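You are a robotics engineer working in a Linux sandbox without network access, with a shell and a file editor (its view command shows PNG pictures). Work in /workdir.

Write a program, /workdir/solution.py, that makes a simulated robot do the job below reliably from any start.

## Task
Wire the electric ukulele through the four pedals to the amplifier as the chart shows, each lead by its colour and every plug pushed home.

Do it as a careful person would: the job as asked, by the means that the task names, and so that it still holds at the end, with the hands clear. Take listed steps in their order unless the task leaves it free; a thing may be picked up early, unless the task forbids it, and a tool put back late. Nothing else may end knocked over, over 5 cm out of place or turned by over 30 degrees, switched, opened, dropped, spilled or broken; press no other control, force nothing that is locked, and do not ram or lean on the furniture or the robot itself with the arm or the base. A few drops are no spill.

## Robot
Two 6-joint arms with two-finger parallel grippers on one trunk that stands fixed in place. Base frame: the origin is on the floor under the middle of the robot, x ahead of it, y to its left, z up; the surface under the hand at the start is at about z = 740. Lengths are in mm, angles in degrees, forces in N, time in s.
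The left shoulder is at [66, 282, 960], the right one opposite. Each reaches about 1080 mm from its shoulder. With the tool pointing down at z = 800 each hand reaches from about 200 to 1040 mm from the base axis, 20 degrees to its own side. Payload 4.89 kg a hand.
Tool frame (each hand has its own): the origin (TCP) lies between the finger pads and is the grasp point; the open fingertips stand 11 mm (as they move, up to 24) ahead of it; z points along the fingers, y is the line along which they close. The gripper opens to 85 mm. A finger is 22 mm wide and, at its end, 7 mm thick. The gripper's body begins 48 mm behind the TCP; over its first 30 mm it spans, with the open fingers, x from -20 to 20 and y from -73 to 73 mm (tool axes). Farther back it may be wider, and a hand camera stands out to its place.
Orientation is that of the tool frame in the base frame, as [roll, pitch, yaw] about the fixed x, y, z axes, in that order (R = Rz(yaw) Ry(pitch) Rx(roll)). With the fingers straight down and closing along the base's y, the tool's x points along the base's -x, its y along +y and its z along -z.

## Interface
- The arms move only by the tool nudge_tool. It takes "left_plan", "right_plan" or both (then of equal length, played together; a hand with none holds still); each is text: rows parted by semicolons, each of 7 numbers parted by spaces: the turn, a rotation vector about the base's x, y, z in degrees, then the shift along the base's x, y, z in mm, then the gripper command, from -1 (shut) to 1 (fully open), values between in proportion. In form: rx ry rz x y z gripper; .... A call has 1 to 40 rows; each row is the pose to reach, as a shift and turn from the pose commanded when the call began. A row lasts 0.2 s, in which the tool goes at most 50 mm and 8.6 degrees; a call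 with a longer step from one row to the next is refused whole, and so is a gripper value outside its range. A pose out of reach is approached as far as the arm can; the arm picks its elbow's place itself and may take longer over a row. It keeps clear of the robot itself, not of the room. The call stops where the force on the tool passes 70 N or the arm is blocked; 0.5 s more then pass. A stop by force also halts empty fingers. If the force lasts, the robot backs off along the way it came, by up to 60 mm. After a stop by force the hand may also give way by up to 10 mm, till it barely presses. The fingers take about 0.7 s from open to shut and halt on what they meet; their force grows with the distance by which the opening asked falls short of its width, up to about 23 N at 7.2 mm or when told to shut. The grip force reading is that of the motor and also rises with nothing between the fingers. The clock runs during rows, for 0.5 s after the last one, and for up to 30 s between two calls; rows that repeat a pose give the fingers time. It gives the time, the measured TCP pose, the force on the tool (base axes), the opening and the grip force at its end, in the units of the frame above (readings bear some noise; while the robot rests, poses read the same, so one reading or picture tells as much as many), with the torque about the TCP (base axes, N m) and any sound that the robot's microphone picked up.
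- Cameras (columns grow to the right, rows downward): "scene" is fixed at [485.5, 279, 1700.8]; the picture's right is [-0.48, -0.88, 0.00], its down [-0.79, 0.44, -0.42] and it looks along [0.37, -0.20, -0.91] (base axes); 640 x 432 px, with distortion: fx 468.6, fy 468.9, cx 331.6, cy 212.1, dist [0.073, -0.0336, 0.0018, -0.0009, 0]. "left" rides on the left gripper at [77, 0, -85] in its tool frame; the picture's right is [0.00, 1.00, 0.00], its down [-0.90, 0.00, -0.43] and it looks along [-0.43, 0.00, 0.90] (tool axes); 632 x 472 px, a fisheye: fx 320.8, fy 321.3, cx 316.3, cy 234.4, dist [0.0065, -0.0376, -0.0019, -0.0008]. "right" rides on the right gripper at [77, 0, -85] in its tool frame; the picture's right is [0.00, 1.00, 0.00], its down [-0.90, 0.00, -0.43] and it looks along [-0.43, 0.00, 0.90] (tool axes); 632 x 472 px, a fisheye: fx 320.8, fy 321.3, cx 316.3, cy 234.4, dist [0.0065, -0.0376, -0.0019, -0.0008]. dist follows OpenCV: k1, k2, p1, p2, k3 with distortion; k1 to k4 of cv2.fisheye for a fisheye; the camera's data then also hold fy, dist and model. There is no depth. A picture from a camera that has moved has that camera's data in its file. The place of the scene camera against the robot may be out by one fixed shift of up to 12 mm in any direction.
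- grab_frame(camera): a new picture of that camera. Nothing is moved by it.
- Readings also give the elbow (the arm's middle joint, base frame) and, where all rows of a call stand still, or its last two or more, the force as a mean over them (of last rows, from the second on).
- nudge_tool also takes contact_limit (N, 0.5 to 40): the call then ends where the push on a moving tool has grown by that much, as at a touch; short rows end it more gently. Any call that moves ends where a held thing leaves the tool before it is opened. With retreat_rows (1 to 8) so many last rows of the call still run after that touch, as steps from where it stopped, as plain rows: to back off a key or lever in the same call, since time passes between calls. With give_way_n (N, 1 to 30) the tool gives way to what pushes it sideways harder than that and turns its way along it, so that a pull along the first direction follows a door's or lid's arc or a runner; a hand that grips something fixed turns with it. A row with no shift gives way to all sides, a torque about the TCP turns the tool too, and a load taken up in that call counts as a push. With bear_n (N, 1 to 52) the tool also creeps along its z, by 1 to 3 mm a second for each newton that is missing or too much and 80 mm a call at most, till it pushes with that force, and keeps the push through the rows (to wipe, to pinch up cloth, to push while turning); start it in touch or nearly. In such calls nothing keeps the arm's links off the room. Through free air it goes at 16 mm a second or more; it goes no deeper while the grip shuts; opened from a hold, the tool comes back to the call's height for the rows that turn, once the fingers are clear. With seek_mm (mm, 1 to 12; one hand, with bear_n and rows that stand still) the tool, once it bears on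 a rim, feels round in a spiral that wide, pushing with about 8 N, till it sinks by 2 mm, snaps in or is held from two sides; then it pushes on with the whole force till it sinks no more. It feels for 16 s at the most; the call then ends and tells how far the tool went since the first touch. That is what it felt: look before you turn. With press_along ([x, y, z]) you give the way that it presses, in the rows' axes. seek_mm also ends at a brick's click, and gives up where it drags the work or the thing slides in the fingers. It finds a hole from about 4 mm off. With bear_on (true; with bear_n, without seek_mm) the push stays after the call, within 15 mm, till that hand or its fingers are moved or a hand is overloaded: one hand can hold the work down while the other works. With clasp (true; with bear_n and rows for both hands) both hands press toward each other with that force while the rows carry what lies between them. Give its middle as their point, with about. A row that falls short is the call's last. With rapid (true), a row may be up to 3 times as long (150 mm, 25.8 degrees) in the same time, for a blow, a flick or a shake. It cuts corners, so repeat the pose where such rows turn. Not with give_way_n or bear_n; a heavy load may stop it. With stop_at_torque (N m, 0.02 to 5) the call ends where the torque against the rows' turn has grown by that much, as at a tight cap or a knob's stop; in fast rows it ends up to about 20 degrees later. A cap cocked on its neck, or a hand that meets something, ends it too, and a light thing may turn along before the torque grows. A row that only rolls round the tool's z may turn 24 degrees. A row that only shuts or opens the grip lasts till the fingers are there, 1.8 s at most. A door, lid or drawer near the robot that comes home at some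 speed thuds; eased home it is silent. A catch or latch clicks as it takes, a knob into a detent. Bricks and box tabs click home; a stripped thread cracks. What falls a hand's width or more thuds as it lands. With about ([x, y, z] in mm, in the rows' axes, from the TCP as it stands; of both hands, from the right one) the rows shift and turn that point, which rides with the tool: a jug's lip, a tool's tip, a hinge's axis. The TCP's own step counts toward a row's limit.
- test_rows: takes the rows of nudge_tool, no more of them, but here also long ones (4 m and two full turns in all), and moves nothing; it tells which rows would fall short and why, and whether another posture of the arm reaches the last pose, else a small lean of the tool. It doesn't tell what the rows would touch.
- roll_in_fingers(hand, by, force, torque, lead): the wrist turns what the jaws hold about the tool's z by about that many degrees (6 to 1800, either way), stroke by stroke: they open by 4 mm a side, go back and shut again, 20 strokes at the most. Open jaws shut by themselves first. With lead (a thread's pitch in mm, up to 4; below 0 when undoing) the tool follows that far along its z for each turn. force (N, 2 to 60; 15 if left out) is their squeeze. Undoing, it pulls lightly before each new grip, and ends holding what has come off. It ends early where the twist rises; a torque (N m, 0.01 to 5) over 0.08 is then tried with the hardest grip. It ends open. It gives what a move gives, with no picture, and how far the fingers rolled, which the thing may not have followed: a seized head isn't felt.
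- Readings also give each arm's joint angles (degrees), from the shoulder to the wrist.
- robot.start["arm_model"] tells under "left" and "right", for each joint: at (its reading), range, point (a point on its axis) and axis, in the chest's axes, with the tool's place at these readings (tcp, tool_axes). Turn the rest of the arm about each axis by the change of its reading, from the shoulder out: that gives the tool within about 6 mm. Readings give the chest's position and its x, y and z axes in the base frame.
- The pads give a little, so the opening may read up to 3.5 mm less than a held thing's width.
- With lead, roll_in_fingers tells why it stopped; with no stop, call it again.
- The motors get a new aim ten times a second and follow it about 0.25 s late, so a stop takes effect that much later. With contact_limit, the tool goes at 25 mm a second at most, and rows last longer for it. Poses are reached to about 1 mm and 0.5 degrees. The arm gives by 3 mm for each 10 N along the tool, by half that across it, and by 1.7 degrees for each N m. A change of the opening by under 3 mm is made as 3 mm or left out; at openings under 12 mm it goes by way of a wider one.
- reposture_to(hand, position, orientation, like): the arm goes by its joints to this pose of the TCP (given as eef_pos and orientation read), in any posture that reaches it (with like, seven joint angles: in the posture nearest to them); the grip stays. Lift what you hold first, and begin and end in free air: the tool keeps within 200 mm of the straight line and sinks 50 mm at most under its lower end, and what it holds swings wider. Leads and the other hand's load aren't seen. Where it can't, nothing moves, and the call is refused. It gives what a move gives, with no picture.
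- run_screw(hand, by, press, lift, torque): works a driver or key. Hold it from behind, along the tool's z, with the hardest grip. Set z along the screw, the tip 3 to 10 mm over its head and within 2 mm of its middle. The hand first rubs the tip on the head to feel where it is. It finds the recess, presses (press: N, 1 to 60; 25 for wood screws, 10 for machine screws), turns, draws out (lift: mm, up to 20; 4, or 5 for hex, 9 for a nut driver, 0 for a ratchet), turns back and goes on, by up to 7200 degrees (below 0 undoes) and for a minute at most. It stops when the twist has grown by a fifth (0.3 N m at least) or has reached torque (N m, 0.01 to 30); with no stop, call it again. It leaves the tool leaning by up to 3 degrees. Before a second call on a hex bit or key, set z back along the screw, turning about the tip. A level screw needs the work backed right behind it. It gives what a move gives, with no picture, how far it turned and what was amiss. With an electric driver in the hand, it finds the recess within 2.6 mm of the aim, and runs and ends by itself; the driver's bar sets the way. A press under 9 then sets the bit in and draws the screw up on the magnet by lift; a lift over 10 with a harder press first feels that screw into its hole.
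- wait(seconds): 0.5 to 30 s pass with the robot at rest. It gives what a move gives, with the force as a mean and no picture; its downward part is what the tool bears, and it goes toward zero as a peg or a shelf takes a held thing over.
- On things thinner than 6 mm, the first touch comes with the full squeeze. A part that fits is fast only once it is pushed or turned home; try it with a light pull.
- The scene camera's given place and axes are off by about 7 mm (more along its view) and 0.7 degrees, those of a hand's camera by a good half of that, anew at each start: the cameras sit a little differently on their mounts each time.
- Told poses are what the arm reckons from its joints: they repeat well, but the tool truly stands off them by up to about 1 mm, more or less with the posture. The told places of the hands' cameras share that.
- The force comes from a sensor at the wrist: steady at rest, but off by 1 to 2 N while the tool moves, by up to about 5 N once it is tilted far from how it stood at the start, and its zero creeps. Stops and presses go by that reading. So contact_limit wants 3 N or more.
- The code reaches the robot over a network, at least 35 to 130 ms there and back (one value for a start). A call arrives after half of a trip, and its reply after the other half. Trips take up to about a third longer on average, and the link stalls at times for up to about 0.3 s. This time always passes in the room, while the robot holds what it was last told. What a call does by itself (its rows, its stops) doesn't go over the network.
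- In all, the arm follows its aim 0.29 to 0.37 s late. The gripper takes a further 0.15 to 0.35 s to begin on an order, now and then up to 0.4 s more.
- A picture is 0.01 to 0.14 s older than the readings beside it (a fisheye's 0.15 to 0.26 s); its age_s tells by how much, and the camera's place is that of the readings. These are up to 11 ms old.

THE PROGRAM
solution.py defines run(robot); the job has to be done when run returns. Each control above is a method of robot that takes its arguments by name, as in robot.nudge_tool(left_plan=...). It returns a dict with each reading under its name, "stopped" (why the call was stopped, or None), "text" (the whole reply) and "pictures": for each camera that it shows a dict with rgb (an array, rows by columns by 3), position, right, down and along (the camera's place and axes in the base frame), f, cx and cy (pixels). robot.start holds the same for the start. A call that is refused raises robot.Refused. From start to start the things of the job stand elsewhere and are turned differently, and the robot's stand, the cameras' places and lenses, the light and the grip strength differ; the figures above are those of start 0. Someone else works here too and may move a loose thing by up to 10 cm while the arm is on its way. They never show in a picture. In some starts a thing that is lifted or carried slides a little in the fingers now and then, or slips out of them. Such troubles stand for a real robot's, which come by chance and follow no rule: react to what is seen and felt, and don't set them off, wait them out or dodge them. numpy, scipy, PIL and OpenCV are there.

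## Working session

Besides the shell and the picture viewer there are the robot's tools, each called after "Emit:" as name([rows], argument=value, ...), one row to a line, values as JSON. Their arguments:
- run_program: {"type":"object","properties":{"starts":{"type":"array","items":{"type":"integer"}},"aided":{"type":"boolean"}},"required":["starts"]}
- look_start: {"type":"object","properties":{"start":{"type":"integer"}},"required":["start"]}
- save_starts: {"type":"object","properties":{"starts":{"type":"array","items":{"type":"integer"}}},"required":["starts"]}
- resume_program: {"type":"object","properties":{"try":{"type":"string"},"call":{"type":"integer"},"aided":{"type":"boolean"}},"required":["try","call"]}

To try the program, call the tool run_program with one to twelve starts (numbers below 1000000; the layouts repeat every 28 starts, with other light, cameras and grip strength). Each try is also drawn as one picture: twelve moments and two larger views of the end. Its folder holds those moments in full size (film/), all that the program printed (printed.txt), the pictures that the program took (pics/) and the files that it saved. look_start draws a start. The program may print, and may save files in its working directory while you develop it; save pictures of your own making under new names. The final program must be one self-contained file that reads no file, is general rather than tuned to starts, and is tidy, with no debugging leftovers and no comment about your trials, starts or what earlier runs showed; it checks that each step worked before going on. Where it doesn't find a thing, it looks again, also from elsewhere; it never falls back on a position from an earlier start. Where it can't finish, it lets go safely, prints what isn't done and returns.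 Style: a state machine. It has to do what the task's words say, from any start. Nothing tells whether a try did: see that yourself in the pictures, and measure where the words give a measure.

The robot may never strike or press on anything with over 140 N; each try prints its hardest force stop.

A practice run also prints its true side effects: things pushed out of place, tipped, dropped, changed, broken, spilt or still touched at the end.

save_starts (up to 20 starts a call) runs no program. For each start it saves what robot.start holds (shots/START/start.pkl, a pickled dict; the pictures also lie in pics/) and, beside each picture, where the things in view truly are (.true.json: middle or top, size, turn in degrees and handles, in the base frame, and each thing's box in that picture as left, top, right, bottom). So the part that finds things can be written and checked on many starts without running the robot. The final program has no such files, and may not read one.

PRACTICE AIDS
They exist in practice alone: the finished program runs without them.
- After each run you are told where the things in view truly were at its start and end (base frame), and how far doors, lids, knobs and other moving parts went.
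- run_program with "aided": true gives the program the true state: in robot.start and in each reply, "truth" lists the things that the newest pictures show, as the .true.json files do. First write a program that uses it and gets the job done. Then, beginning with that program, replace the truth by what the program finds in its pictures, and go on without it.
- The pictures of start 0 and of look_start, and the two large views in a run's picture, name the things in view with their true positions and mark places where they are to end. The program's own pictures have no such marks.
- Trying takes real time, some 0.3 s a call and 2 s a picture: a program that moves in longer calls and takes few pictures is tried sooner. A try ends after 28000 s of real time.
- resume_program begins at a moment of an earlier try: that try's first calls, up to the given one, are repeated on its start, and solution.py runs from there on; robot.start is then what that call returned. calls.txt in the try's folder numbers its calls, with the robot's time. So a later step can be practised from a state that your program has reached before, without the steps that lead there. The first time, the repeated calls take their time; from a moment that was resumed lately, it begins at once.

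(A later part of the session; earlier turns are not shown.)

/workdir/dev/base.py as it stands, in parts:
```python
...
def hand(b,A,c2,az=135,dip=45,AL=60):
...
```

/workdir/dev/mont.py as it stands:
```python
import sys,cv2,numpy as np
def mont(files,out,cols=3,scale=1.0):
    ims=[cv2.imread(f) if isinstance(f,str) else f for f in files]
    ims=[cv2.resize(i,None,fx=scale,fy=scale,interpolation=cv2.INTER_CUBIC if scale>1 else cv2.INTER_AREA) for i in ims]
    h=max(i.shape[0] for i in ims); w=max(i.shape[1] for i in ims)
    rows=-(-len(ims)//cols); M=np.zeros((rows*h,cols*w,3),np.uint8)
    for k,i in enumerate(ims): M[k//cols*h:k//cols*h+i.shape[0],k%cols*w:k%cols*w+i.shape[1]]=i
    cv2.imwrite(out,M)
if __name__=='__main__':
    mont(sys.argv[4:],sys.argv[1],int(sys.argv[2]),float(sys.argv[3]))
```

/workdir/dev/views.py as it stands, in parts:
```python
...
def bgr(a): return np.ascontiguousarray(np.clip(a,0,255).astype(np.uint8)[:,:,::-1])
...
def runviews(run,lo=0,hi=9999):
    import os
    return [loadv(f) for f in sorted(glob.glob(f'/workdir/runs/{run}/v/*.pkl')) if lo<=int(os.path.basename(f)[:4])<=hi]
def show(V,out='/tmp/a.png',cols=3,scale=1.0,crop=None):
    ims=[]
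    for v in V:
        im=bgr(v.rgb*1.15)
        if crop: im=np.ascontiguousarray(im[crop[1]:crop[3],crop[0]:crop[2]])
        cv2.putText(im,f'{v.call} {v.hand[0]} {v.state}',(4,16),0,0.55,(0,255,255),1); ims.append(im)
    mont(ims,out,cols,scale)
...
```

Emit:
run_program(starts=[3,10,13,26,43,0], aided=true)

```text
start 3: the program ran to its end; ended at 827 s after 423 calls; force stops 0; side effects: none; picture: runs/015_start3/film.png
truly, at the start (base frame, mm): red lead middle [974.0, 7.0, 743.0]; red plug middle [866.0, 40.0, 747.0], turned -98.0 degrees; red plug middle [858.0, -10.0, 747.0], turned -98.0 degrees; yellow lead middle [945.0, 390.0, 743.0]; yellow plug middle [832.0, 360.0, 747.0], turned -63.0 degrees; yellow plug middle [855.0, 315.0, 747.0], turned -63.0 degrees; green lead middle [977.0, -111.0, 743.0]; green plug middle [869.0, -62.0, 747.0], turned -102.0 degrees; green plug middle [859.0, -112.0, 747.0], turned -102.0 degrees; blue lead middle [937.0, 230.0, 743.0]; blue plug middle [820.0, 239.0, 747.0], turned -82.0 degrees; blue plug middle [827.0, 190.0, 747.0], turned -82.0 degrees; white lead middle [937.0, 116.0, 743.0]; white plug middle [823.0, 145.0, 747.0], turned -92.0 degrees; white plug middle [821.0, 95.0, 747.0], turned -92.0 degrees; practice amplifier middle [691.0, -248.0, 795.0], turned -86.0 degrees
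truly, at the end (base frame, mm): red lead middle [684.0, 382.0, 893.0]; red plug middle [709.0, 437.0, 782.0], turned 32.0 degrees; red plug middle [713.0, 333.0, 796.0], turned -129.0 degrees; yellow lead middle [740.0, 184.0, 875.0]; yellow plug middle [713.0, 73.0, 796.0], turned -112.0 degrees; yellow plug middle [713.0, 277.0, 796.0], turned 65.0 degrees; green lead middle [675.0, 115.0, 832.0]; green plug middle [713.0, 203.0, 796.0], turned -1.0 degrees; green plug middle [713.0, 17.0, 796.0], turned 149.0 degrees; blue lead middle [684.0, 42.0, 882.0]; blue plug middle [713.0, 147.0, 796.0], turned 65.0 degrees; blue plug middle [713.0, -57.0, 796.0], turned -134.0 degrees; white lead middle [679.0, -151.0, 915.0]; white plug middle [713.0, -113.0, 796.0], turned 67.0 degrees; white plug middle [721.0, -212.0, 844.0], turned -135.0 degrees; practice amplifier middle [691.0, -248.0, 795.0], turned -86.0 degrees
0.    0.764]
   hold left 14.3 [-0.4  0.   0.5] [-0.4 -0.3  0.5] [0.51 0.94 1.   0.  ]
[322] t=621 real=909 insert blue 
   hold left 14.3 [-0.1  0.5  0.6] [0.5 0.4 0.1] [0.59 0.87 1.   0.  ]
   hold left 14.3 [-4.8  0.3 -1.5] [-0.3 -0.  -5.9] [0.42 0.27 0.98 0.  ]
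   marks [(array([-0.2,  0.1, -0. ]), np.float64(0.95))]
   pushed blue left 180 miss [-0.7  0.5 -0.2] depth 30.0 snap [-1.9 -0.2 -0.2] [[-0.8, -0.6, -19.2]]
[334] t=649 real=971 insert blue 
   hold right 14.3 [-0.8 -0.1  0.6] [ 0.4 -0.1 -0.5] [0.6  0.76 1.   0.  ]
   hold right 14.3 [-0.7  0.5  0.4] [ 0.3  0.3 -0.5] [0.59 0.98 1.   0.  ]
   marks [(array([0.8, 0.2, 0. ]), np.float64(0.91))]
   pushed blue right -150 miss [-0.6 -0.6  0.4] depth 30.3 snap [-1.6 -1.  -0.4] [[-0.5, -0.2, -18.1]]
[347] t=675 real=1004 choose blue 
[347] t=675 real=1004 pick_up white 
   lying err [1.6, 1.3]
   lying err [0.8]
   lying err [1.1]
[358] t=696 real=1028 take white 
   raise gap 44
   stir [1743, 736, 539, 361]
   stir [5, 0, 0, 0]
   true hanging ([838.0, -6.0, 963.0], 2) err [-0.5 -0.5 -0.5]
   moved 2 [ 0.7  1.1 -0.2] [837.8  -5.3 972.3] [ 0.034 -0.01  -0.999]
   held [ 4.3 -0.  15.8] [0.643 0.    0.766]
   hold right 14.3 [-0.3 -0.5  0.7] [ 0.2 -0.2  0.2] [0.57 0.05 1.   0.44]
[377] t=738 real=1101 dangle white 
[381] t=750 real=1120 take white 
   stir [219, 16, 0, 0]
   true hanging ([821.0, 3.0, 964.0], 4) err [-0.2 -0.7 -2.8]
   moved 2 [-0.9 -0.3  1.3] [820.2   2.1 972.6] [-0.015  0.068 -0.998]
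   held [ 4. -0. 16.] [ 0.641 -0.     0.767]
   hold left 14.3 [-1.  -0.3  1.5] [ 0.  -0.2  0.6] [0.49 0.23 1.   0.34]
[395] t=768 real=1152 insert white 
   hold left 14.3 [ 0.4  0.5 -0.3] [ 1.   0.7 -0.9] [0.54 0.03 1.   0.36]
   hold left 14.3 [-0.3  0.2 -0.2] [ 0.3  0.2 -0.6] [0.53 0.   1.   0.49]
   marks [(array([ 0.6, -1. , -0. ]), np.float64(0.9))]
   pushed white left 180 miss [-0.7 -0.5  0.3] depth 30.5 snap [-1.2 -0.3 -0.6] [[-0.6, 0.1, -18.5]]
[407] t=798 real=1196 insert white 
   hold right 14.3 [-0.5 -0.   0.5] [ 0.1 -0.2 -0.1] [0.57 0.17 1.   0.39]
   relocated [ 0.2  0.2 -0. ]
   hold right 14.3 [-0.  -0.2  0.2] [ 0.8 -0.4 -0.6] [0.57 0.09 1.   0.48]
   hold right 14.3 [ 0.5 -0.  -0.4] [ 0.3 -0.4 -0.3] [0.56 0.06 1.   0.5 ]
   marks [(array([-0.5, -0.3,  0. ]), np.float64(0.85))]
   pushed white right -150 miss [ 0.2 -0.6  0.9] depth 31.1 snap [-0.4 -0.5 -1.3] [[-0.4, -0.6, -18.6]]
[422] t=825 real=1229 choose white 
[422] t=825 real=1229 finish white 
END calls 423 time 827.4 real 1230

start 10: the program ran to its end; ended at 565 s after 268 calls; force stops 0; side effects: green patch a is still touched; green patch b is still touched; green patch is still touched; picture: runs/015_start10/film.png
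truly, at the start (base frame, mm): red lead middle [972.0, -52.0, 743.0]; red plug middle [855.0, -66.0, 747.0], turned -74.0 degrees; red plug middle [872.0, -114.0, 747.0], turned -69.0 degrees; yellow lead middle [1009.0, 247.0, 743.0]; yellow plug middle [893.0, 234.0, 747.0], turned -71.0 degrees; yellow plug middle [909.0, 186.0, 747.0], turned -71.0 degrees; green lead middle [1006.0, -163.0, 743.0]; green plug middle [889.0, -172.0, 747.0], turned -74.0 degrees; green plug middle [903.0, -220.0, 747.0], turned -74.0 degrees; blue lead middle [1009.0, 126.0, 743.0]; blue plug middle [892.0, 126.0, 747.0], turned -77.0 degrees; blue plug middle [903.0, 77.0, 747.0], turned -77.0 degrees; white lead middle [965.0, 22.0, 743.0]; white plug middle [848.0, 39.0, 747.0], turned -89.0 degrees; white plug middle [852.0, -11.0, 747.0], turned -83.0 degrees; practice amplifier middle [773.0, -356.0, 795.0], turned -75.0 degrees
truly, at the end (base frame, mm): red lead middle [756.0, 295.0, 899.0]; red plug middle [778.0, 344.0, 782.0], turned -55.0 degrees; red plug middle [763.0, 233.0, 796.0], turned 151.0 degrees; yellow lead middle [726.0, 70.0, 862.0]; yellow plug middle [763.0, 177.0, 796.0], turned 66.0 degrees; yellow plug middle [763.0, -27.0, 796.0], turned -125.0 degrees; green lead middle [758.0, 26.0, 971.0]; green plug middle [765.0, 102.0, 838.0], turned -8.0 degrees; green plug middle [803.0, -66.0, 916.0], turned 163.0 degrees; blue lead middle [1009.0, 126.0, 743.0]; blue plug middle [892.0, 126.0, 747.0], turned -77.0 degrees; blue plug middle [903.0, 77.0, 747.0], turned -77.0 degrees; white lead middle [965.0, 22.0, 743.0]; white plug middle [848.0, 39.0, 747.0], turned -89.0 degrees; white plug middle [852.0, -11.0, 747.0], turned -83.0 degrees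; practice amplifier middle [773.0, -356.0, 795.0], turned -75.0 degrees
aise gap 53
   stir [3986, 2911, 2483, 1876]
   stir [0, 0, 0, 0]
   true hanging ([869.0, 8.0, 966.0], 2) err [ 0.5  0.5 -1.8]
   moved 2 [-0.2 -1.2  0.2] [869.2   7.3 974.3] [ 0.03   0.017 -0.999]
   held [ 4.   0.  15.7] [0.647 0.    0.762]
   hold left 14.4 [ 0.1 -0.2 -1.7] [ 1.2 -0.6 -2.6] [0.56 0.98 1.   0.  ]
[216] t=410 real=579 dangle green 
[220] t=420 real=597 take green 
   stir [62410, 3574, 110, 0]
   stir [149080, 2122, 0, 0]
   true hanging ([851.0, 2.0, 968.0], 0) err [ 1.3 -1.5 -1.2]
   moved 2 [ 0.1  0.5 -0. ] [852.6   1.2 976.7] [-0.002 -0.016 -1.   ]
   held [ 4.5  0.  15.8] [ 0.645 -0.     0.764]
   hold right 14.4 [ 1.3 -0.4 -1.7] [ 0.6 -0.6 -1.1] [0.6  0.72 1.   0.  ]
[236] t=441 real=626 insert green 
   hold left 14.1 [-0.2 -0.5  0.1] [-2.6  0.   2. ] [0.57 1.   1.   0.  ]
   hold left 14.1 [ 0.8 -0.6 -2.5] [-1.5 -0.2 -0.6] [0.52 0.1  1.   0.  ]
   marks [(array([ 0.1, -0.3,  0. ]), np.float64(0.95))]
   pushed green left 200 miss [ 0.  -0.5  0.1] depth 9.7 None [-2.9 -1.5 20.3] [[-3.1, -0.5, -9.7]]
   pushed green left 200 miss [ 0.  -0.5  0.1] depth 10.0 None [-2.9 -1.5 20. ] [[0.0, 0.1, -0.3]]
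   pushed green left 200 miss [ 0.  -0.5  0.1] depth 10.2 None [-2.8 -1.6 19.8] [[0.1, -0.2, -0.2]]
   RESYNC left [-0.4 -1.3 -3.9]
[248] t=496 real=759 recover green not home
setback: not home
[248] t=496 real=759 insert green 
   RESYNC left [-0.4 -0.8 -3.2]
   hold left 14.1 [ 0.9 -0.6 -1.2] [-0.5 -0.5 -0.1] [0.58 0.97 1.   0.  ]
   RESYNC left [-0.4 -0.6 -4.1]
   hold left 14.1 [ 0.2 -0.7  1.6] [-1.1 -0.4  2.7] [0.53 0.05 1.   0.  ]
   marks [(array([-0. ,  0.2,  0. ]), np.float64(0.94))]
   RESYNC left [-0.4 -0.2 -3.6]
   pushed green left 200 miss [-0.2  0.8  2.3] depth 7.9 None [-3.4 -1.  22.1] [[-2.3, -1.3, -9.7]]
[257] t=514 real=804 recover green not home
setback: not home
[257] t=514 real=804 insert green 
   hold left 14.1 [ 1.  -0.6  1.1] [ 0.9 -0.4  1.1] [0.57 1.   1.   0.  ]
   hold left 14.1 [ 0.9 -0.6  0.9] [ 0.7 -0.3  1. ] [0.44 0.99 1.   0.  ]
   marks [(array([-0.1, -0.2, -0. ]), np.float64(0.94))]
   pushed green left 200 miss [-0.5 -0.7  0.4] depth 16.7 None [-1.1  0.  13.4] [[-0.7, 0.3, -18.0]]
   pushed green left 200 miss [-0.5 -0.7  0.4] depth 17.2 None [-0.7  0.  12.8] [[0.1, 0.0, -0.7]]
   pushed green left 200 miss [-0.5 -0.7  0.4] depth 17.7 None [-0.5 -0.3 12.3] [[0.2, -0.2, -0.5]]
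   RESYNC left [ 1.7 -0.2 -6. ]
[268] t=565 real=945 recover green not home
setback: not home
END calls 268 time 565.1 real 945

start 13: the program ran to its end; ended at 808 s after 413 calls; force stops 0; side effects: none; picture: runs/015_start13/film.png
truly, at the start (base frame, mm): red lead middle [932.0, -52.0, 744.0]; red plug middle [816.0, -23.0, 747.0], turned -92.0 degrees; red plug middle [817.0, -72.0, 747.0], turned -90.0 degrees; yellow lead middle [962.0, 319.0, 743.0]; yellow plug middle [846.0, 303.0, 747.0], turned -70.0 degrees; yellow plug middle [863.0, 256.0, 747.0], turned -70.0 degrees; green lead middle [940.0, -113.0, 744.0]; green plug middle [824.0, -120.0, 747.0], turned -77.0 degrees; green plug middle [835.0, -170.0, 747.0], turned -73.0 degrees; blue lead middle [939.0, 195.0, 743.0]; blue plug middle [822.0, 186.0, 747.0], turned -73.0 degrees; blue plug middle [836.0, 138.0, 747.0], turned -73.0 degrees; white lead middle [934.0, 29.0, 743.0]; white plug middle [827.0, 79.0, 747.0], turned -103.0 degrees; white plug middle [816.0, 30.0, 747.0], turned -103.0 degrees; practice amplifier middle [688.0, -313.0, 795.0], turned -97.0 degrees
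truly, at the end (base frame, mm): red lead middle [670.0, 336.0, 891.0]; red plug middle [686.0, 396.0, 782.0], turned -55.0 degrees; red plug middle [713.0, 283.0, 796.0], turned 158.0 degrees; yellow lead middle [676.0, 122.0, 837.0]; yellow plug middle [713.0, 227.0, 796.0], turned 67.0 degrees; yellow plug middle [713.0, 23.0, 796.0], turned -127.0 degrees; green lead middle [759.0, 59.0, 861.0]; green plug middle [713.0, -33.0, 796.0], turned 138.0 degrees; green plug middle [713.0, 153.0, 796.0], turned 9.0 degrees; blue lead middle [745.0, 5.0, 865.0]; blue plug middle [713.0, -107.0, 796.0], turned -122.0 degrees; blue plug middle [713.0, 97.0, 796.0], turned 60.0 degrees; white lead middle [747.0, -195.0, 908.0]; white plug middle [725.0, -283.0, 844.0], turned -121.0 degrees; white plug middle [713.0, -163.0, 796.0], turned 69.0 degrees; practice amplifier middle [688.0, -313.0, 795.0], turned -97.0 degrees

   hold left 14.4 [-0.5 -0.4  1.3] [-0.2 -0.6  1. ] [0.61 1.   1.   0.  ]
[308] t=598 real=842 insert blue 
   hold left 14.4 [-0.1 -0.2  0.9] [ 1.1 -0.2 -0.2] [0.59 0.9  1.   0.  ]
   hold left 14.4 [ 0.6 -0.1 -0.2] [ 1.  -0.1 -0.5] [0.59 0.9  1.   0.  ]
   marks []
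   pushed blue left 180 miss [-1.   0.1 -0.1] depth 30.0 snap [-1.   0.3 -0. ] [[0.0, 0.4, -18.3]]
[320] t=626 real=899 insert blue 
   hold right 14.1 [-1.4 -0.8  1.5] [-0.1 -1.   0.3] [0.61 0.65 1.   0.  ]
   hold right 14.1 [-0.8 -1.   0.8] [ 0.3 -1.1 -0.1] [0.57 0.65 1.   0.  ]
   marks [(array([-0.5, -1.2, -0. ]), np.float64(0.95))]
   pushed blue right -150 miss [0.2 0.3 0.6] depth 31.6 snap [-1.1  0.2 -1.8] [[-0.5, -0.2, -19.9]]
[333] t=652 real=934 choose blue 
[333] t=652 real=934 pick_up white 
   lying err [2.1]
   lying err [1.8]
   lying err [1.0]
   lying err [1.1]
[346] t=675 real=973 take white 
   raise gap 49
   stir [230935, 160522, 31802, 500]
   stir [542, 160, 91, 38]
   stir [541, 0, 0, 0]
   true hanging ([835.0, -13.0, 965.0], 2) err [ 1.  -0.9 -1.4]
   moved 2 [-0.2  0.8 -0.2] [835.5 -13.4 973.4] [ 0.036 -0.02  -0.999]
   held [ 3.6  0.  16. ] [ 0.645 -0.     0.764]
   hold right 14.1 [ 6.6 -1.1  6. ] [-1.9 -0.9 11.6] [0.37 0.82 0.82 0.61]
[367] t=718 real=1040 dangle white 
[371] t=729 real=1060 take white 
   stir [155648, 768, 0, 0]
   true hanging ([824.0, -1.0, 959.0], 6) err [-1.4 -0.5 -0.3]
   moved 2 [ 0.5 -1.3 -0.6] [822.8  -3.6 968.1] [ 0.025  0.103 -0.994]
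   held [ 4.9 -0.  16.2] [ 0.648 -0.     0.762]
   hold left 14.4 [ 5.  -0.8  3.2] [0.4 4.3 6.2] [0.36 0.85 0.99 0.41]
[385] t=747 real=1089 insert white 
   hold left 14.4 [ 0.2 -0.3  0.3] [ 1.  -0.5 -0.4] [0.56 0.2  1.   0.54]
   hold left 14.4 [-0.2 -0.4  0.3] [ 0.5 -0.2 -0.3] [0.53 0.14 1.   0.58]
   marks [(array([-2.1, -2.5,  0. ]), np.float64(0.91))]
   pushed white left 190 miss [-0.7  0.6  0.1] depth 30.5 snap [-0.3  0.2 -0.6] [[-0.3, 0.2, -18.1]]
[397] t=777 real=1132 insert white 
   hold right 14.1 [ 1.5 -0.9 -3. ] [-4.2 -1.4  1. ] [0.57 0.13 1.   0.42]
   relocated [ 1.7  0.4 -0. ]
   hold right 14.1 [-1.1 -0.8  2.1] [-0.2 -0.9  1.4] [0.6  0.06 1.   0.49]
   hold right 14.1 [-0.9 -0.7  1.6] [-0.2 -1.2  1. ] [0.56 0.02 1.   0.5 ]
   marks [(array([-1.3, -0.9,  0. ]), np.float64(0.88))]
   pushed white right -150 miss [-0.3 -0.2  0.6] depth 31.5 snap [-1.4  0.3 -1.8] [[-1.0, 0.0, -19.4]]
[412] t=805 real=1168 choose white 
[412] t=805 real=1168 finish white 
END calls 413 time 807.6 real 1169

start 26: the program ran to its end; ended at 974 s after 437 calls; force stops 0; side effects: none; picture: runs/015_start26/film.png
truly, at the start (base frame, mm): red lead middle [948.0, -92.0, 743.0]; red plug middle [835.0, -59.0, 747.0], turned -94.0 degrees; red plug middle [831.0, -109.0, 747.0], turned -94.0 degrees; yellow lead middle [922.0, 189.0, 743.0]; yellow plug middle [812.0, 230.0, 747.0], turned -98.0 degrees; yellow plug middle [805.0, 181.0, 747.0], turned -98.0 degrees; green lead middle [968.0, -189.0, 743.0]; green plug middle [859.0, -163.0, 747.0], turned -90.0 degrees; green plug middle [859.0, -213.0, 747.0], turned -90.0 degrees; blue lead middle [963.0, 105.0, 743.0]; blue plug middle [849.0, 123.0, 747.0], turned -89.0 degrees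; blue plug middle [849.0, 73.0, 747.0], turned -89.0 degrees; white lead middle [912.0, -13.0, 743.0]; white plug middle [802.0, 29.0, 747.0], turned -99.0 degrees; white plug middle [794.0, -21.0, 747.0], turned -99.0 degrees; electric ukulele middle [919.0, 374.0, 763.0], turned 173.0 degrees
truly, at the end (base frame, mm): red lead middle [688.0, 295.0, 897.0]; red plug middle [699.0, 349.0, 782.0], turned -57.0 degrees; red plug middle [713.0, 233.0, 796.0], turned 149.0 degrees; yellow lead middle [744.0, 85.0, 868.0]; yellow plug middle [713.0, -27.0, 796.0], turned -119.0 degrees; yellow plug middle [713.0, 177.0, 796.0], turned 68.0 degrees; green lead middle [658.0, 14.0, 846.0]; green plug middle [713.0, 103.0, 798.0], turned -4.0 degrees; green plug middle [713.0, -83.0, 796.0], turned 149.0 degrees; blue lead middle [682.0, -59.0, 881.0]; blue plug middle [713.0, 47.0, 798.0], turned 61.0 degrees; blue plug middle [713.0, -157.0, 796.0], turned -127.0 degrees; white lead middle [670.0, -249.0, 914.0]; white plug middle [713.0, -213.0, 798.0], turned -3.0 degrees; white plug middle [692.0, -333.0, 844.0], turned 142.0 degrees; practice amplifier middle [663.0, -370.0, 795.0], turned -84.0 degrees
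[-0.6, -0.2, -18.7]]
[356] t=788 real=1284 choose blue 
[356] t=788 real=1284 pick_up white 
   lying err [1.2, 1.8]
   lying err [1.8]
   lying err [1.9]
[366] t=804 real=1299 take white 
   raise gap 49
   RESYNC left [ 1.   0.2 -3.5]
   stir [3606, 2711, 1999, 1009]
   stir [173407, 10912, 3186, 2264]
   stir [586, 221, 56, 3]
   stir [0, 0, 0, 0]
   RESYNC left [ 1.3 -0.  -3. ]
   true hanging ([835.0, 5.0, 962.0], 2) err [ 0.8  1.3 -1.7]
   RESYNC left [ 1.2 -0.3 -3.2]
   RESYNC left [ 1.2 -0.  -3.6]
   moved 2 [-1.1  0.1  0.4] [834.3   6.2 970.7] [ 0.039  0.019 -0.999]
   RESYNC left [ 1.3  0.4 -3.5]
   held [ 2.2 -0.  13.3] [ 0.645 -0.     0.764]
   hold left 14.4 [ 4.7 -0.3 -4.3] [ 7.4 -0.1 -6.8] [0.53 0.09 1.   0.27]
[389] t=850 real=1368 dangle white 
   RESYNC left [ 1.  -0.3 -3.6]
[393] t=862 real=1384 take white 
   stir [116401, 1183, 10, 0]
   true hanging ([817.0, -3.0, 960.0], 4) err [-0.   0.9 -1. ]
   moved 2 [ 0.2  0.5 -0. ] [817.2  -1.  969. ] [-0.004 -0.077 -0.997]
   held [ 3.8  0.  15.3] [0.643 0.    0.765]
   hold right 14.4 [6.7 0.8 6.5] [-3.7  1.5 13. ] [0.35 1.   0.75 0.7 ]
[407] t=880 real=1410 insert white 
   RESYNC left [ 1. -0. -3.]
   hold left 14.4 [-0.7 -0.1  0.1] [-0.7  0.3  0.1] [0.54 0.01 1.   0.5 ]
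   RESYNC left [ 1.4  0.2 -3.2]
   hold left 14.4 [-0.2 -0.1 -0.6] [-0.3  0.2 -0.5] [0.56 0.   1.   0.5 ]
   marks [(array([ 1.2, -0.4,  0. ]), np.float64(0.89))]
   RESYNC left [ 1.1 -0.1 -3.3]
   RESYNC left [ 1.4  0.4 -3.5]
   pushed white left 190 miss [-1.2 -0.   3.3] depth 28.1 None [-2.4 -0.6  1.7] [[-2.7, -0.8, -27.9]]
   pushed white left 190 miss [-1.2 -0.   3.3] depth 28.0 None [-2.4 -0.5  1.8] [[0.1, 0.0, 0.0]]
   pushed white left 190 miss [-1.2 -0.   3.3] depth 28.0 None [-2.2 -0.7  1.8] [[0.2, -0.2, 0.0]]
   RESYNC left [ 2.5  0.2 -4.5]
   RESYNC left [ 1.9 -0.  -4.3]
   RESYNC left [ 1.9 -0.5 -4.2]
[421] t=945 real=1552 insert white 
   RESYNC left [ 2.  -0.5 -4.2]
   hold right 14.4 [-0.3  0.5  0.3] [ 0.3  0.8 -0.1] [0.56 0.12 1.   0.56]
   relocated [ 0.1 -0.4  0. ]
   RESYNC left [ 2.  -0.4 -4.2]
   hold right 14.4 [0.2 0.8 0.1] [ 0.8  1.2 -0.4] [0.6  0.07 1.   0.57]
   hold right 14.4 [-0.   0.6 -0.3] [ 0.3  1.1 -0.6] [0.6  0.11 1.   0.5 ]
   marks [(array([-0.2, -0. , -0. ]), np.float64(0.88))]
   pushed white right -150 miss [-0.1  0.1  0.9] depth 31.4 snap [ 0.3 -0.8 -1.5] [[-0.4, -0.1, -18.5]]
[436] t=972 real=1594 choose white 
[436] t=972 real=1594 finish white 
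END calls 437 time 974.2 real 1596

start 43: the program ran to its end; ended at 719 s after 370 calls; force stops 0; side effects: none; picture: runs/015_start43/film.png
truly, at the start (base frame, mm): red lead middle [965.0, -98.0, 743.0]; red plug middle [877.0, -19.0, 747.0], turned -120.0 degrees; red plug middle [853.0, -64.0, 747.0], turned -118.0 degrees; yellow lead middle [984.0, 307.0, 743.0]; yellow plug middle [871.0, 274.0, 747.0], turned -62.0 degrees; yellow plug middle [895.0, 230.0, 747.0], turned -62.0 degrees; green lead middle [963.0, -150.0, 745.0]; green plug middle [849.0, -118.0, 747.0], turned -98.0 degrees; green plug middle [847.0, -171.0, 747.0], turned -91.0 degrees; blue lead middle [987.0, 116.0, 748.0]; blue plug middle [876.0, 175.0, 747.0], turned -111.0 degrees; blue plug middle [878.0, 115.0, 747.0], turned -107.0 degrees; white lead middle [950.0, 99.0, 746.0]; white plug middle [841.0, 101.0, 748.0], turned 82.0 degrees; white plug middle [837.0, 69.0, 747.0], turned 107.0 degrees; practice amplifier middle [681.0, -295.0, 795.0], turned -92.0 degrees
truly, at the end (base frame, mm): red lead middle [681.0, 345.0, 895.0]; red plug middle [694.0, 402.0, 782.0], turned -50.0 degrees; red plug middle [713.0, 283.0, 796.0], turned 148.0 degrees; yellow lead middle [677.0, 122.0, 832.0]; yellow plug middle [713.0, 227.0, 796.0], turned 67.0 degrees; yellow plug middle [713.0, 23.0, 796.0], turned -128.0 degrees; green lead middle [673.0, 65.0, 837.0]; green plug middle [713.0, 153.0, 796.0], turned -3.0 degrees; green plug middle [713.0, -33.0, 796.0], turned 150.0 degrees; blue lead middle [686.0, -9.0, 882.0]; blue plug middle [713.0, 97.0, 796.0], turned 76.0 degrees; blue plug middle [713.0, -107.0, 796.0], turned -136.0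 degrees; white lead middle [876.0, 176.0, 746.0]; white plug middle [828.0, 76.0, 747.0], turned 142.0 degrees; white plug middle [801.0, 83.0, 747.0], turned 149.0 degrees; practice amplifier middle [681.0, -295.0, 795.0], turned -92.0 degrees
9.0], 7) err [-1.1 -0.  -1.5]
   moved 2 [0.3 0.4 0.4] [836.9  -6.8 977.9] [ 0.014  0.104 -0.994]
   held [ 3.9  0.  15.6] [0.643 0.    0.766]
   hold right 14.4 [-1.   0.3  1. ] [0.1 0.6 0.1] [0.59 0.68 1.   0.  ]
[291] t=571 real=840 dangle blue 
[295] t=583 real=862 take blue 
   stir [64007, 6, 0, 0]
   true hanging ([827.0, 0.0, 966.0], 1) err [-0.3  0.2 -1.6]
   moved 2 [-0.1 -0.   0.3] [8.264e+02 1.000e-01 9.747e+02] [ 0.016 -0.007 -1.   ]
   held [ 4.8 -0.  15.7] [0.648 0.    0.762]
   hold left 14.4 [-0.4  0.2  0.6] [ 0.5  0.2 -0.1] [0.55 0.97 1.   0.  ]
[309] t=601 real=893 insert blue 
   hold left 14.4 [-0.6  0.2  0.4] [ 0.6  0.3 -0.6] [0.58 0.8  1.   0.  ]
   hold left 14.4 [-5.9 -0.2 -2.3] [-11.4   0.6   1.7] [0.41 0.31 1.   0.  ]
   marks [(array([0. , 0.2, 0. ]), np.float64(0.95))]
   pushed blue left 180 miss [-0.9 -0.1  0.5] depth 30.3 snap [-1.2 -0.4 -0.6] [[-0.6, -0.2, -18.7]]
[321] t=629 real=962 insert blue 
   hold right 14.4 [-1.7 -0.1  1.7] [-0.9 -0.2  1. ] [0.6  0.75 1.   0.  ]
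   hold right 14.4 [-1.8  0.5  1.5] [-1.2  0.2  1. ] [0.6  0.85 1.   0.  ]
   marks [(array([-0.2,  0.5,  0. ]), np.float64(0.95))]
   pushed blue right -150 miss [-0.9 -0.7 -0.1] depth 30.7 snap [-0.7 -0.9 -0.9] [[0.1, -0.4, -28.6]]
[334] t=654 real=997 choose blue 
[334] t=654 real=997 pick_up white 
   lying err [5.6]
   lying err [0.7, 0.8]
   lying err [1.3, 19.4]
   lying err [0.8]
   [345]  stopped in row 5 (left hand): the force on the tool changed by as much as was asked; the commanded pose now lies on the row's line, as far along as the tool got
[348] t=680 real=1026 recover white the left hand has missed the plug
setback: the left hand has missed the plug
[348] t=680 real=1026 pick_up white 
   lying err [0.8, 0.6]
   lying err [0.7, 0.4]
   lying err [0.4]
   [356]  stopped in row 5 (left hand): the force on the tool changed by as much as was asked; the commanded pose now lies on the row's line, as far along as the tool got
[359] t=699 real=1045 recover white the left hand has missed the plug
setback: the left hand has missed the plug
[359] t=699 real=1045 pick_up white 
   lying err [2.2, 1.5]
   lying err [1.1]
   lying err [0.6]
   [367]  stopped in row 5 (left hand): the force on the tool changed by as much as was asked; the commanded pose now lies on the row's line, as far along as the tool got
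[370] t=718 real=1064 recover white the left hand has missed the plug
setback: the left hand has missed the plug
END calls 370 time 718.5 real 1064

start 0: the program ran to its end; ended at 740 s after 382 calls; force stops 0; side effects: green patch is still touched; picture: runs/015_start0/film.png
truly, at the start (base frame, mm): red lead middle [943.0, -7.0, 744.0]; red plug middle [836.0, 40.0, 747.0], turned -103.0 degrees; red plug middle [825.0, -8.0, 747.0], turned -99.0 degrees; yellow lead middle [1018.0, 212.0, 744.0]; yellow plug middle [908.0, 214.0, 747.0], turned -91.0 degrees; yellow plug middle [907.0, 164.0, 747.0], turned -91.0 degrees; green lead middle [937.0, -42.0, 744.0]; green plug middle [821.0, -58.0, 747.0], turned -69.0 degrees; green plug middle [837.0, -105.0, 747.0], turned -71.0 degrees; blue lead middle [920.0, 232.0, 743.0]; blue plug middle [800.0, 229.0, 747.0], turned -60.0 degrees; blue plug middle [825.0, 186.0, 747.0], turned -60.0 degrees; white lead middle [922.0, 97.0, 743.0]; white plug middle [811.0, 136.0, 747.0], turned -97.0 degrees; white plug middle [805.0, 86.0, 747.0], turned -97.0 degrees; practice amplifier middle [729.0, -255.0, 795.0], turned -81.0 degrees
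truly, at the end (base frame, mm): red lead middle [691.0, 386.0, 896.0]; red plug middle [714.0, 442.0, 782.0], turned 25.0 degrees; red plug middle [713.0, 333.0, 796.0], turned -123.0 degrees; yellow lead middle [675.0, 174.0, 835.0]; yellow plug middle [713.0, 277.0, 796.0], turned 58.0 degrees; yellow plug middle [713.0, 73.0, 796.0], turned -123.0 degrees; green lead middle [760.0, 107.0, 860.0]; green plug middle [713.0, 203.0, 796.0], turned 173.0 degrees; green plug middle [713.0, 17.0, 796.0], turned -34.0 degrees; blue lead middle [747.0, 56.0, 870.0]; blue plug middle [713.0, -57.0, 796.0], turned -127.0 degrees; blue plug middle [713.0, 147.0, 796.0], turned 59.0 degrees; white lead middle [922.0, 97.0, 743.0]; white plug middle [811.0, 136.0, 747.0], turned -97.0 degrees; white plug middle [805.0, 87.0, 747.0], turned -97.0 degrees; practice amplifier middle [729.0, -255.0, 795.0], turned -81.0 degrees
-1.2] [0.58 0.56 1.   0.  ]
   hold right 13.9 [ 0.3 -0.3 -0.8] [ 0.9 -0.3 -1.3] [0.58 0.54 1.   0.  ]
   marks [(array([ 0.4, -0.1,  0. ]), np.float64(0.98))]
   pushed green right -150 miss [-0.7  0.  -0.4] depth 30.6 snap [-0.5 -0.3 -0.9] [[-0.5, -0.4, -18.7]]
[288] t=552 real=785 choose green 
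[288] t=552 real=785 pick_up blue 
   lying err [4.3]
   lying err [0.7]
   lying err [0.4]
   lying err [1.2]
[301] t=575 real=814 take blue 
   raise gap 49
   stir [2276, 43, 0, 0]
   true hanging ([844.0, -4.0, 968.0], 12) err [ 0.3 -0.2 -1.8]
   moved 2 [ 0.1 -0.9  0.8] [844.9  -3.2 976.7] [-0.057 -0.193 -0.98 ]
   held [ 3.8  0.  16.2] [0.639 0.    0.769]
   hold right 14.4 [-0.7  0.   0.8] [0.  0.2 0.2] [0.6  0.69 1.   0.  ]
[318] t=615 real=893 dangle blue 
[322] t=626 real=915 take blue 
   stir [186903, 6386, 0, 0]
   true hanging ([819.0, -1.0, 967.0], 15) err [ 0.1  0.1 -1.1]
   moved 2 [-0.2 -0.2 -0.6] [816.9  -2.5 975.1] [ 0.22   0.141 -0.965]
   held [ 4.1 -0.  15.9] [ 0.642 -0.     0.767]
   hold left 14.4 [-0.6 -0.2  0.9] [ 3.8 -0.8 -3.3] [0.62 0.99 1.   0.  ]
[336] t=644 real=944 insert blue 
   hold left 14.4 [ 0.2 -0.2  0.3] [ 3.  -0.6 -2.3] [0.6  0.85 1.   0.  ]
   hold left 14.4 [-0.6 -0.2  0.3] [ 0.7 -0.4 -0.8] [0.53 0.   1.   0.  ]
   marks [(array([0.3, 0.2, 0. ]), np.float64(0.94))]
   pushed blue left 180 miss [0.  0.2 0.7] depth 30.2 snap [-1.3 -0.2 -0.4] [[-1.4, -0.6, -29.0]]
[348] t=671 real=1007 insert blue 
   hold right 14.4 [-0.1 -0.2 -0.2] [-0.7 -0.3  0.3] [0.6  0.71 1.   0.  ]
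   hold right 14.4 [-1.2 -0.3  1.4] [-0.2 -0.3  0.5] [0.6  0.81 1.   0.  ]
   marks [(array([-0.1, -0.5,  0. ]), np.float64(0.92))]
   pushed blue right -150 miss [-1.2 -0.4 -0.2] depth 30.9 snap [-1.1 -0.3 -1.2] [[-0.7, -0.2, -18.6]]
[361] t=696 real=1041 choose blue 
[361] t=696 real=1041 pick_up white 
   lying err [0.7, 0.5]
   lying err []
[366] t=706 real=1050 recover white the white plug is no longer where it lay
setback: the white plug is no longer where it lay
[366] t=706 real=1050 pick_up white 
   lying err [1.2, 382.7]
   lying err [0.8, 0.3]
   lying err []
[374] t=722 real=1068 recover white the white plug is no longer where it lay
setback: the white plug is no longer where it lay
[374] t=722 real=1068 pick_up white 
   lying err [1.2, 383.6]
   lying err [0.8, 0.8]
   lying err []
[382] t=740 real=1088 recover white the white plug is no longer where it lay
setback: the white plug is no longer where it lay
END calls 382 time 740.2 real 1088
```

```bash
cd /workdir; grep -n -m1 -B12 -A3 RESYNC runs/015_start26/printed.txt | cut -c1-160; grep -n "pushed\|recover" runs/015_start26/printed.txt | cut -c1-150; dev/py - <<'EOF'
from views import *
V=runviews('015_start10',206,268); V=[v for v in V if v.state=='insert'][:6]+runviews('015_start10',188,194)[:1]+runviews('015_start43',334,346)+runviews('015_start0',362,366)
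show(V,cols=5,scale=0.6)
EOF
```

```text
84-   stir [436, 0, 0, 0]
85-   true hanging ([812.0, -1.0, 964.0], 8) err [ 0.6  1.3 -1.9]
86-   moved 2 [-0.  -0.2  0.1] [ 8.138e+02 -2.000e-01  9.721e+02] [-0.133  0.035 -0.991]
87-   held [ 3.8 -0.  15.9] [0.639 0.    0.769]
88-   hold right 14.0 [-0.6  0.8  1. ] [-0.   0.7  0.5] [0.56 0.56 1.   0.  ]
89-[243] t=455 real=662 insert green 
90-   hold left 14.4 [-2.4  0.2 -1.1] [ 3.5  0.8 -7.7] [0.53 0.64 1.   0.  ]
91-   hold left 14.4 [-6.5 -0.4  3.3] [-6.4  0.   3.2] [0.56 0.54 1.   0.  ]
92-   marks [(array([0.4, 0.1, 0. ]), np.float64(0.93))]
93-   pushed green left 200 miss [0.1 0.  0.5] depth 22.3 None [-5.8 -1.7  7.6] [[-5.4, -2.0, -19.7]]
94-   pushed green left 200 miss [0.1 0.  0.5] depth 22.5 None [-5.8 -1.7  7.4] [[0.1, 0.0, -0.2]]
95-   pushed green left 200 miss [0.1 0.  0.5] depth 22.7 None [-5.6 -1.7  7.2] [[0.2, 0.0, -0.2]]
96:   RESYNC left [ 1.  -0.  -3.8]
97-[255] t=520 real=804 recover green not home
98-setback: not home
99-[255] t=520 real=804 insert green 
29:   pushed red right -150 miss [ 0.1 -1.1  0.2] depth 29.8 snap [-1.5 -2.2  0.1] [[-1.7, -1.7, -29.4]]
36:   pushed red left 150 miss [ 0.6  0.1 -0.1] depth 29.5 snap [-1.6  0.2  0.4] [[-1.1, -0.2, -28.4]]
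60:   pushed yellow left 190 miss [-0.8  0.3  0.6] depth 29.9 snap [-1.5  0.1 -0. ] [[-0.6, 0.1, -18.3]]
65:   pushed yellow right -150 miss [-0.8  0.1  0.5] depth 30.5 snap [-0.4 -1.2 -0.7] [[-0.3, -0.4, -18.7]]
93:   pushed green left 200 miss [0.1 0.  0.5] depth 22.3 None [-5.8 -1.7  7.6] [[-5.4, -2.0, -19.7]]
94:   pushed green left 200 miss [0.1 0.  0.5] depth 22.5 None [-5.8 -1.7  7.4] [[0.1, 0.0, -0.2]]
95:   pushed green left 200 miss [0.1 0.  0.5] depth 22.7 None [-5.6 -1.7  7.2] [[0.2, 0.0, -0.2]]
97:[255] t=520 real=804 recover green not home
107:   pushed green left 200 miss [-1.3 -0.   4. ] depth 31.0 None [-6.2 -1.9 -1.8] [[-6.6, -2.4, -29.0]]
108:   pushed green left 200 miss [-1.3 -0.   4. ] depth 30.9 None [-6.4 -1.9 -1.8] [[-0.2, 0.0, 0.0]]
109:   pushed green left 200 miss [-1.3 -0.   4. ] depth 31.0 None [-6.4 -1.9 -1.8] [[0.0, 0.0, 0.0]]
118:   pushed green right -150 miss [-0.7  0.6  0.4] depth 29.9 snap [-0.7 -1.2  0. ] [[-0.8, -0.6, -19.0]]
157:   pushed blue left 180 miss [ 0.6 -0.   3.3] depth 28.3 None [-0.9 -0.4  1.7] [[0.0, -0.2, -15.8]]
158:   pushed blue left 180 miss [ 0.6 -0.   3.3] depth 28.3 None [-0.8 -0.4  1.7] [[0.1, 0.0, 0.0]]
159:   pushed blue left 180 miss [ 0.6 -0.   3.3] depth 28.3 None [-0.8 -0.4  1.7] [[0.0, 0.0, 0.0]]
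168:   pushed blue right -150 miss [-0.8 -0.6  0.1] depth 30.3 snap [-0.9 -0.8 -0.4] [[-0.6, -0.2, -18.7]]
205:   pushed white left 190 miss [-1.2 -0.   3.3] depth 28.1 None [-2.4 -0.6  1.7] [[-2.7, -0.8, -27.9]]
206:   pushed white left 190 miss [-1.2 -0.   3.3] depth 28.0 None [-2.4 -0.5  1.8] [[0.1, 0.0, 0.0]]
207:   pushed white left 190 miss [-1.2 -0.   3.3] depth 28.0 None [-2.2 -0.7  1.8] [[0.2, -0.2, 0.0]]
219:   pushed white right -150 miss [-0.1  0.1  0.9] depth 31.4 snap [ 0.3 -0.8 -1.5] [[-0.4, -0.1, -18.5]]
```

View /tmp/a.png

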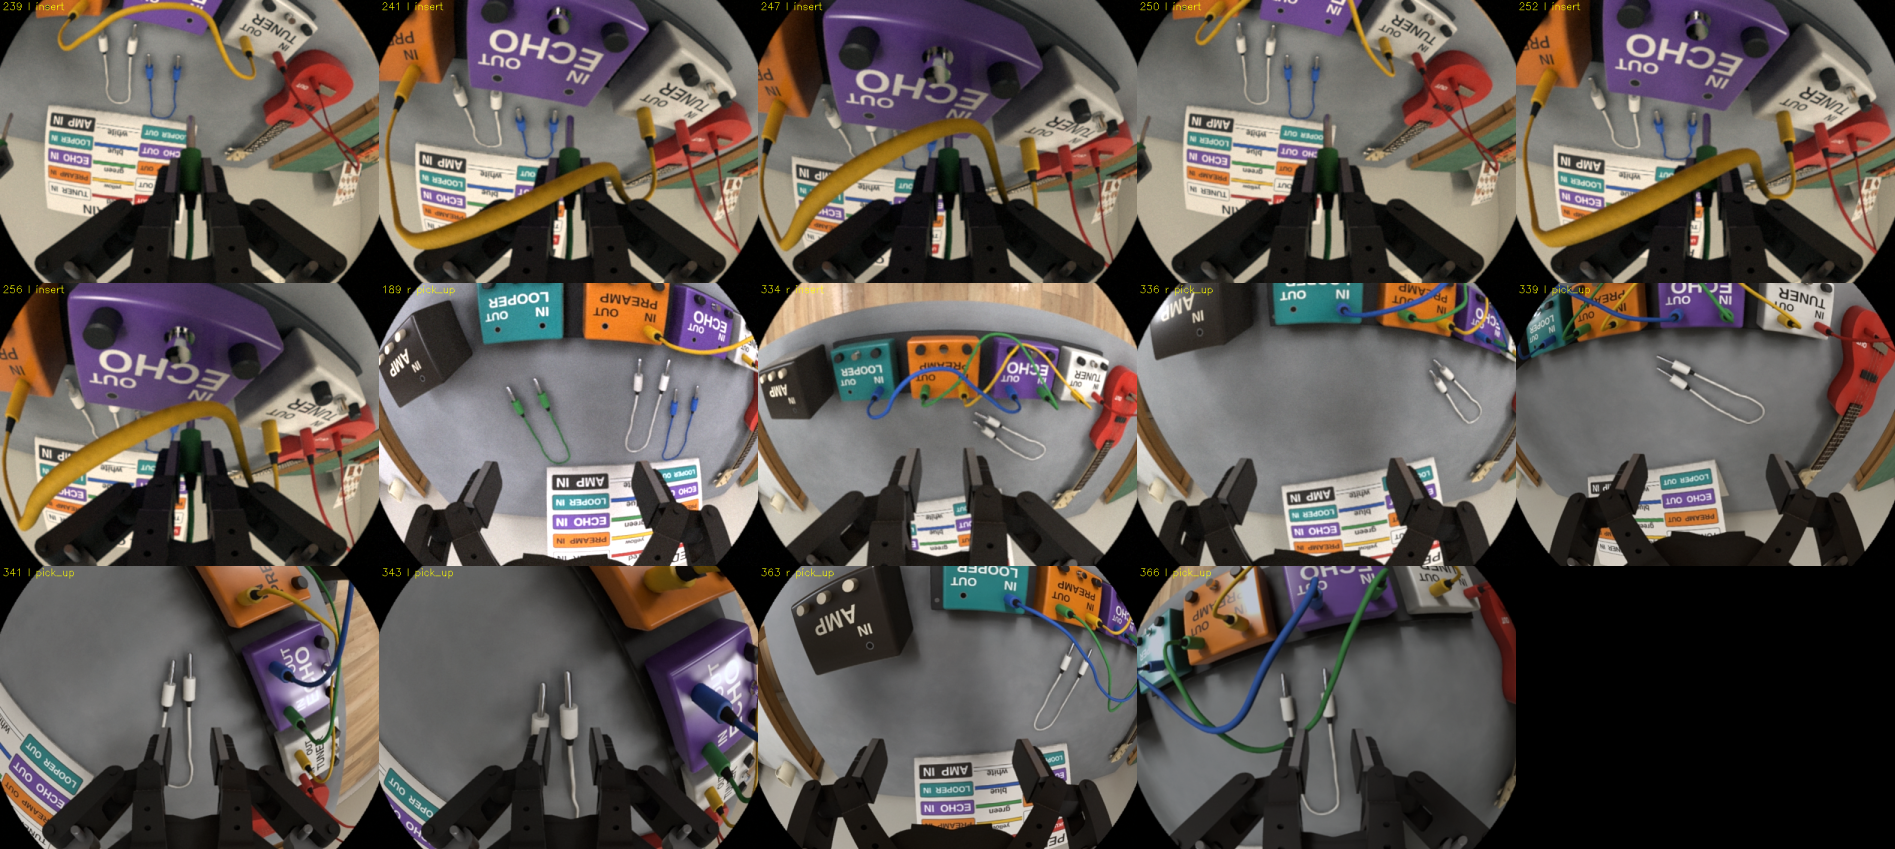

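```bash
cd /workdir; grep -h "pushed green left" runs/015_*/printed.txt | cut -c1-140; ls runs/015_start10/film; dev/py - <<'EOF'
from views import *
import os
fs=sorted(glob.glob('/workdir/runs/015_start10/film/*'))
ims=[cv2.imread(f) for f in fs[-3:]]
print([i.shape for i in ims])
V=runviews('015_start10',256,268)+[v for v in runviews('015_start26',215,262) if v.opening<20 and v.hand=='left']
ims=[cv2.resize(i,(632,472)) for i in ims]
for v in V:
    im=bgr(v.rgb*1.15); cv2.putText(im,f'{v.call} {v.hand[0]} {v.state}',(4,16),0,0.55,(0,255,255),1); ims.append(im)
mont(ims,'/tmp/a.png',4,0.78)
EOF
```

```text
   pushed green left 200 miss [-0.4  0.1  0.7] depth 30.8 snap [-1.1 -0.3 -1. ] [[-0.3, 0.1, -18.8]]
   pushed green left 200 miss [ 0.  -0.5  0.1] depth 9.7 None [-2.9 -1.5 20.3] [[-3.1, -0.5, -9.7]]
   pushed green left 200 miss [ 0.  -0.5  0.1] depth 10.0 None [-2.9 -1.5 20. ] [[0.0, 0.1, -0.3]]
   pushed green left 200 miss [ 0.  -0.5  0.1] depth 10.2 None [-2.8 -1.6 19.8] [[0.1, -0.2, -0.2]]
   pushed green left 200 miss [-0.2  0.8  2.3] depth 7.9 None [-3.4 -1.  22.1] [[-2.3, -1.3, -9.7]]
   pushed green left 200 miss [-0.5 -0.7  0.4] depth 16.7 None [-1.1  0.  13.4] [[-0.7, 0.3, -18.0]]
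   pushed green left 200 miss [-0.5 -0.7  0.4] depth 17.2 None [-0.7  0.  12.8] [[0.1, 0.0, -0.7]]
   pushed green left 200 miss [-0.5 -0.7  0.4] depth 17.7 None [-0.5 -0.3 12.3] [[0.2, -0.2, -0.5]]
   pushed green left 200 miss [-0.1 -0.5  0.5] depth 30.4 snap [-1.1 -0.4 -0.5] [[-0.4, 0.3, -18.2]]
   pushed green left 200 miss [0.1 0.  0.5] depth 22.3 None [-5.8 -1.7  7.6] [[-5.4, -2.0, -19.7]]
   pushed green left 200 miss [0.1 0.  0.5] depth 22.5 None [-5.8 -1.7  7.4] [[0.1, 0.0, -0.2]]
   pushed green left 200 miss [0.1 0.  0.5] depth 22.7 None [-5.6 -1.7  7.2] [[0.2, 0.0, -0.2]]
   pushed green left 200 miss [-1.3 -0.   4. ] depth 31.0 None [-6.2 -1.9 -1.8] [[-6.6, -2.4, -29.0]]
   pushed green left 200 miss [-1.3 -0.   4. ] depth 30.9 None [-6.4 -1.9 -1.8] [[-0.2, 0.0, 0.0]]
   pushed green left 200 miss [-1.3 -0.   4. ] depth 31.0 None [-6.4 -1.9 -1.8] [[0.0, 0.0, 0.0]]
   pushed green left 200 miss [-0.7  0.3 -0.3] depth 30.8 snap [-0.7 -0.5 -0.9] [[0.0, -0.2, -18.3]]
   pushed green left 200 miss [-0.1  0.9  0.5] depth 30.1 snap [-1.5 -0.9 -0.2] [[-0.5, -0.9, -28.7]]
00_0s.png
01_26s.png
02_51s.png
03_77s.png
04_106s.png
05_137s.png
06_176s.png
07_225s.png
08_290s.png
09_361s.png
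10_449s.png
11_565s.png
[(400, 640, 3), (400, 640, 3), (400, 640, 3)]
```

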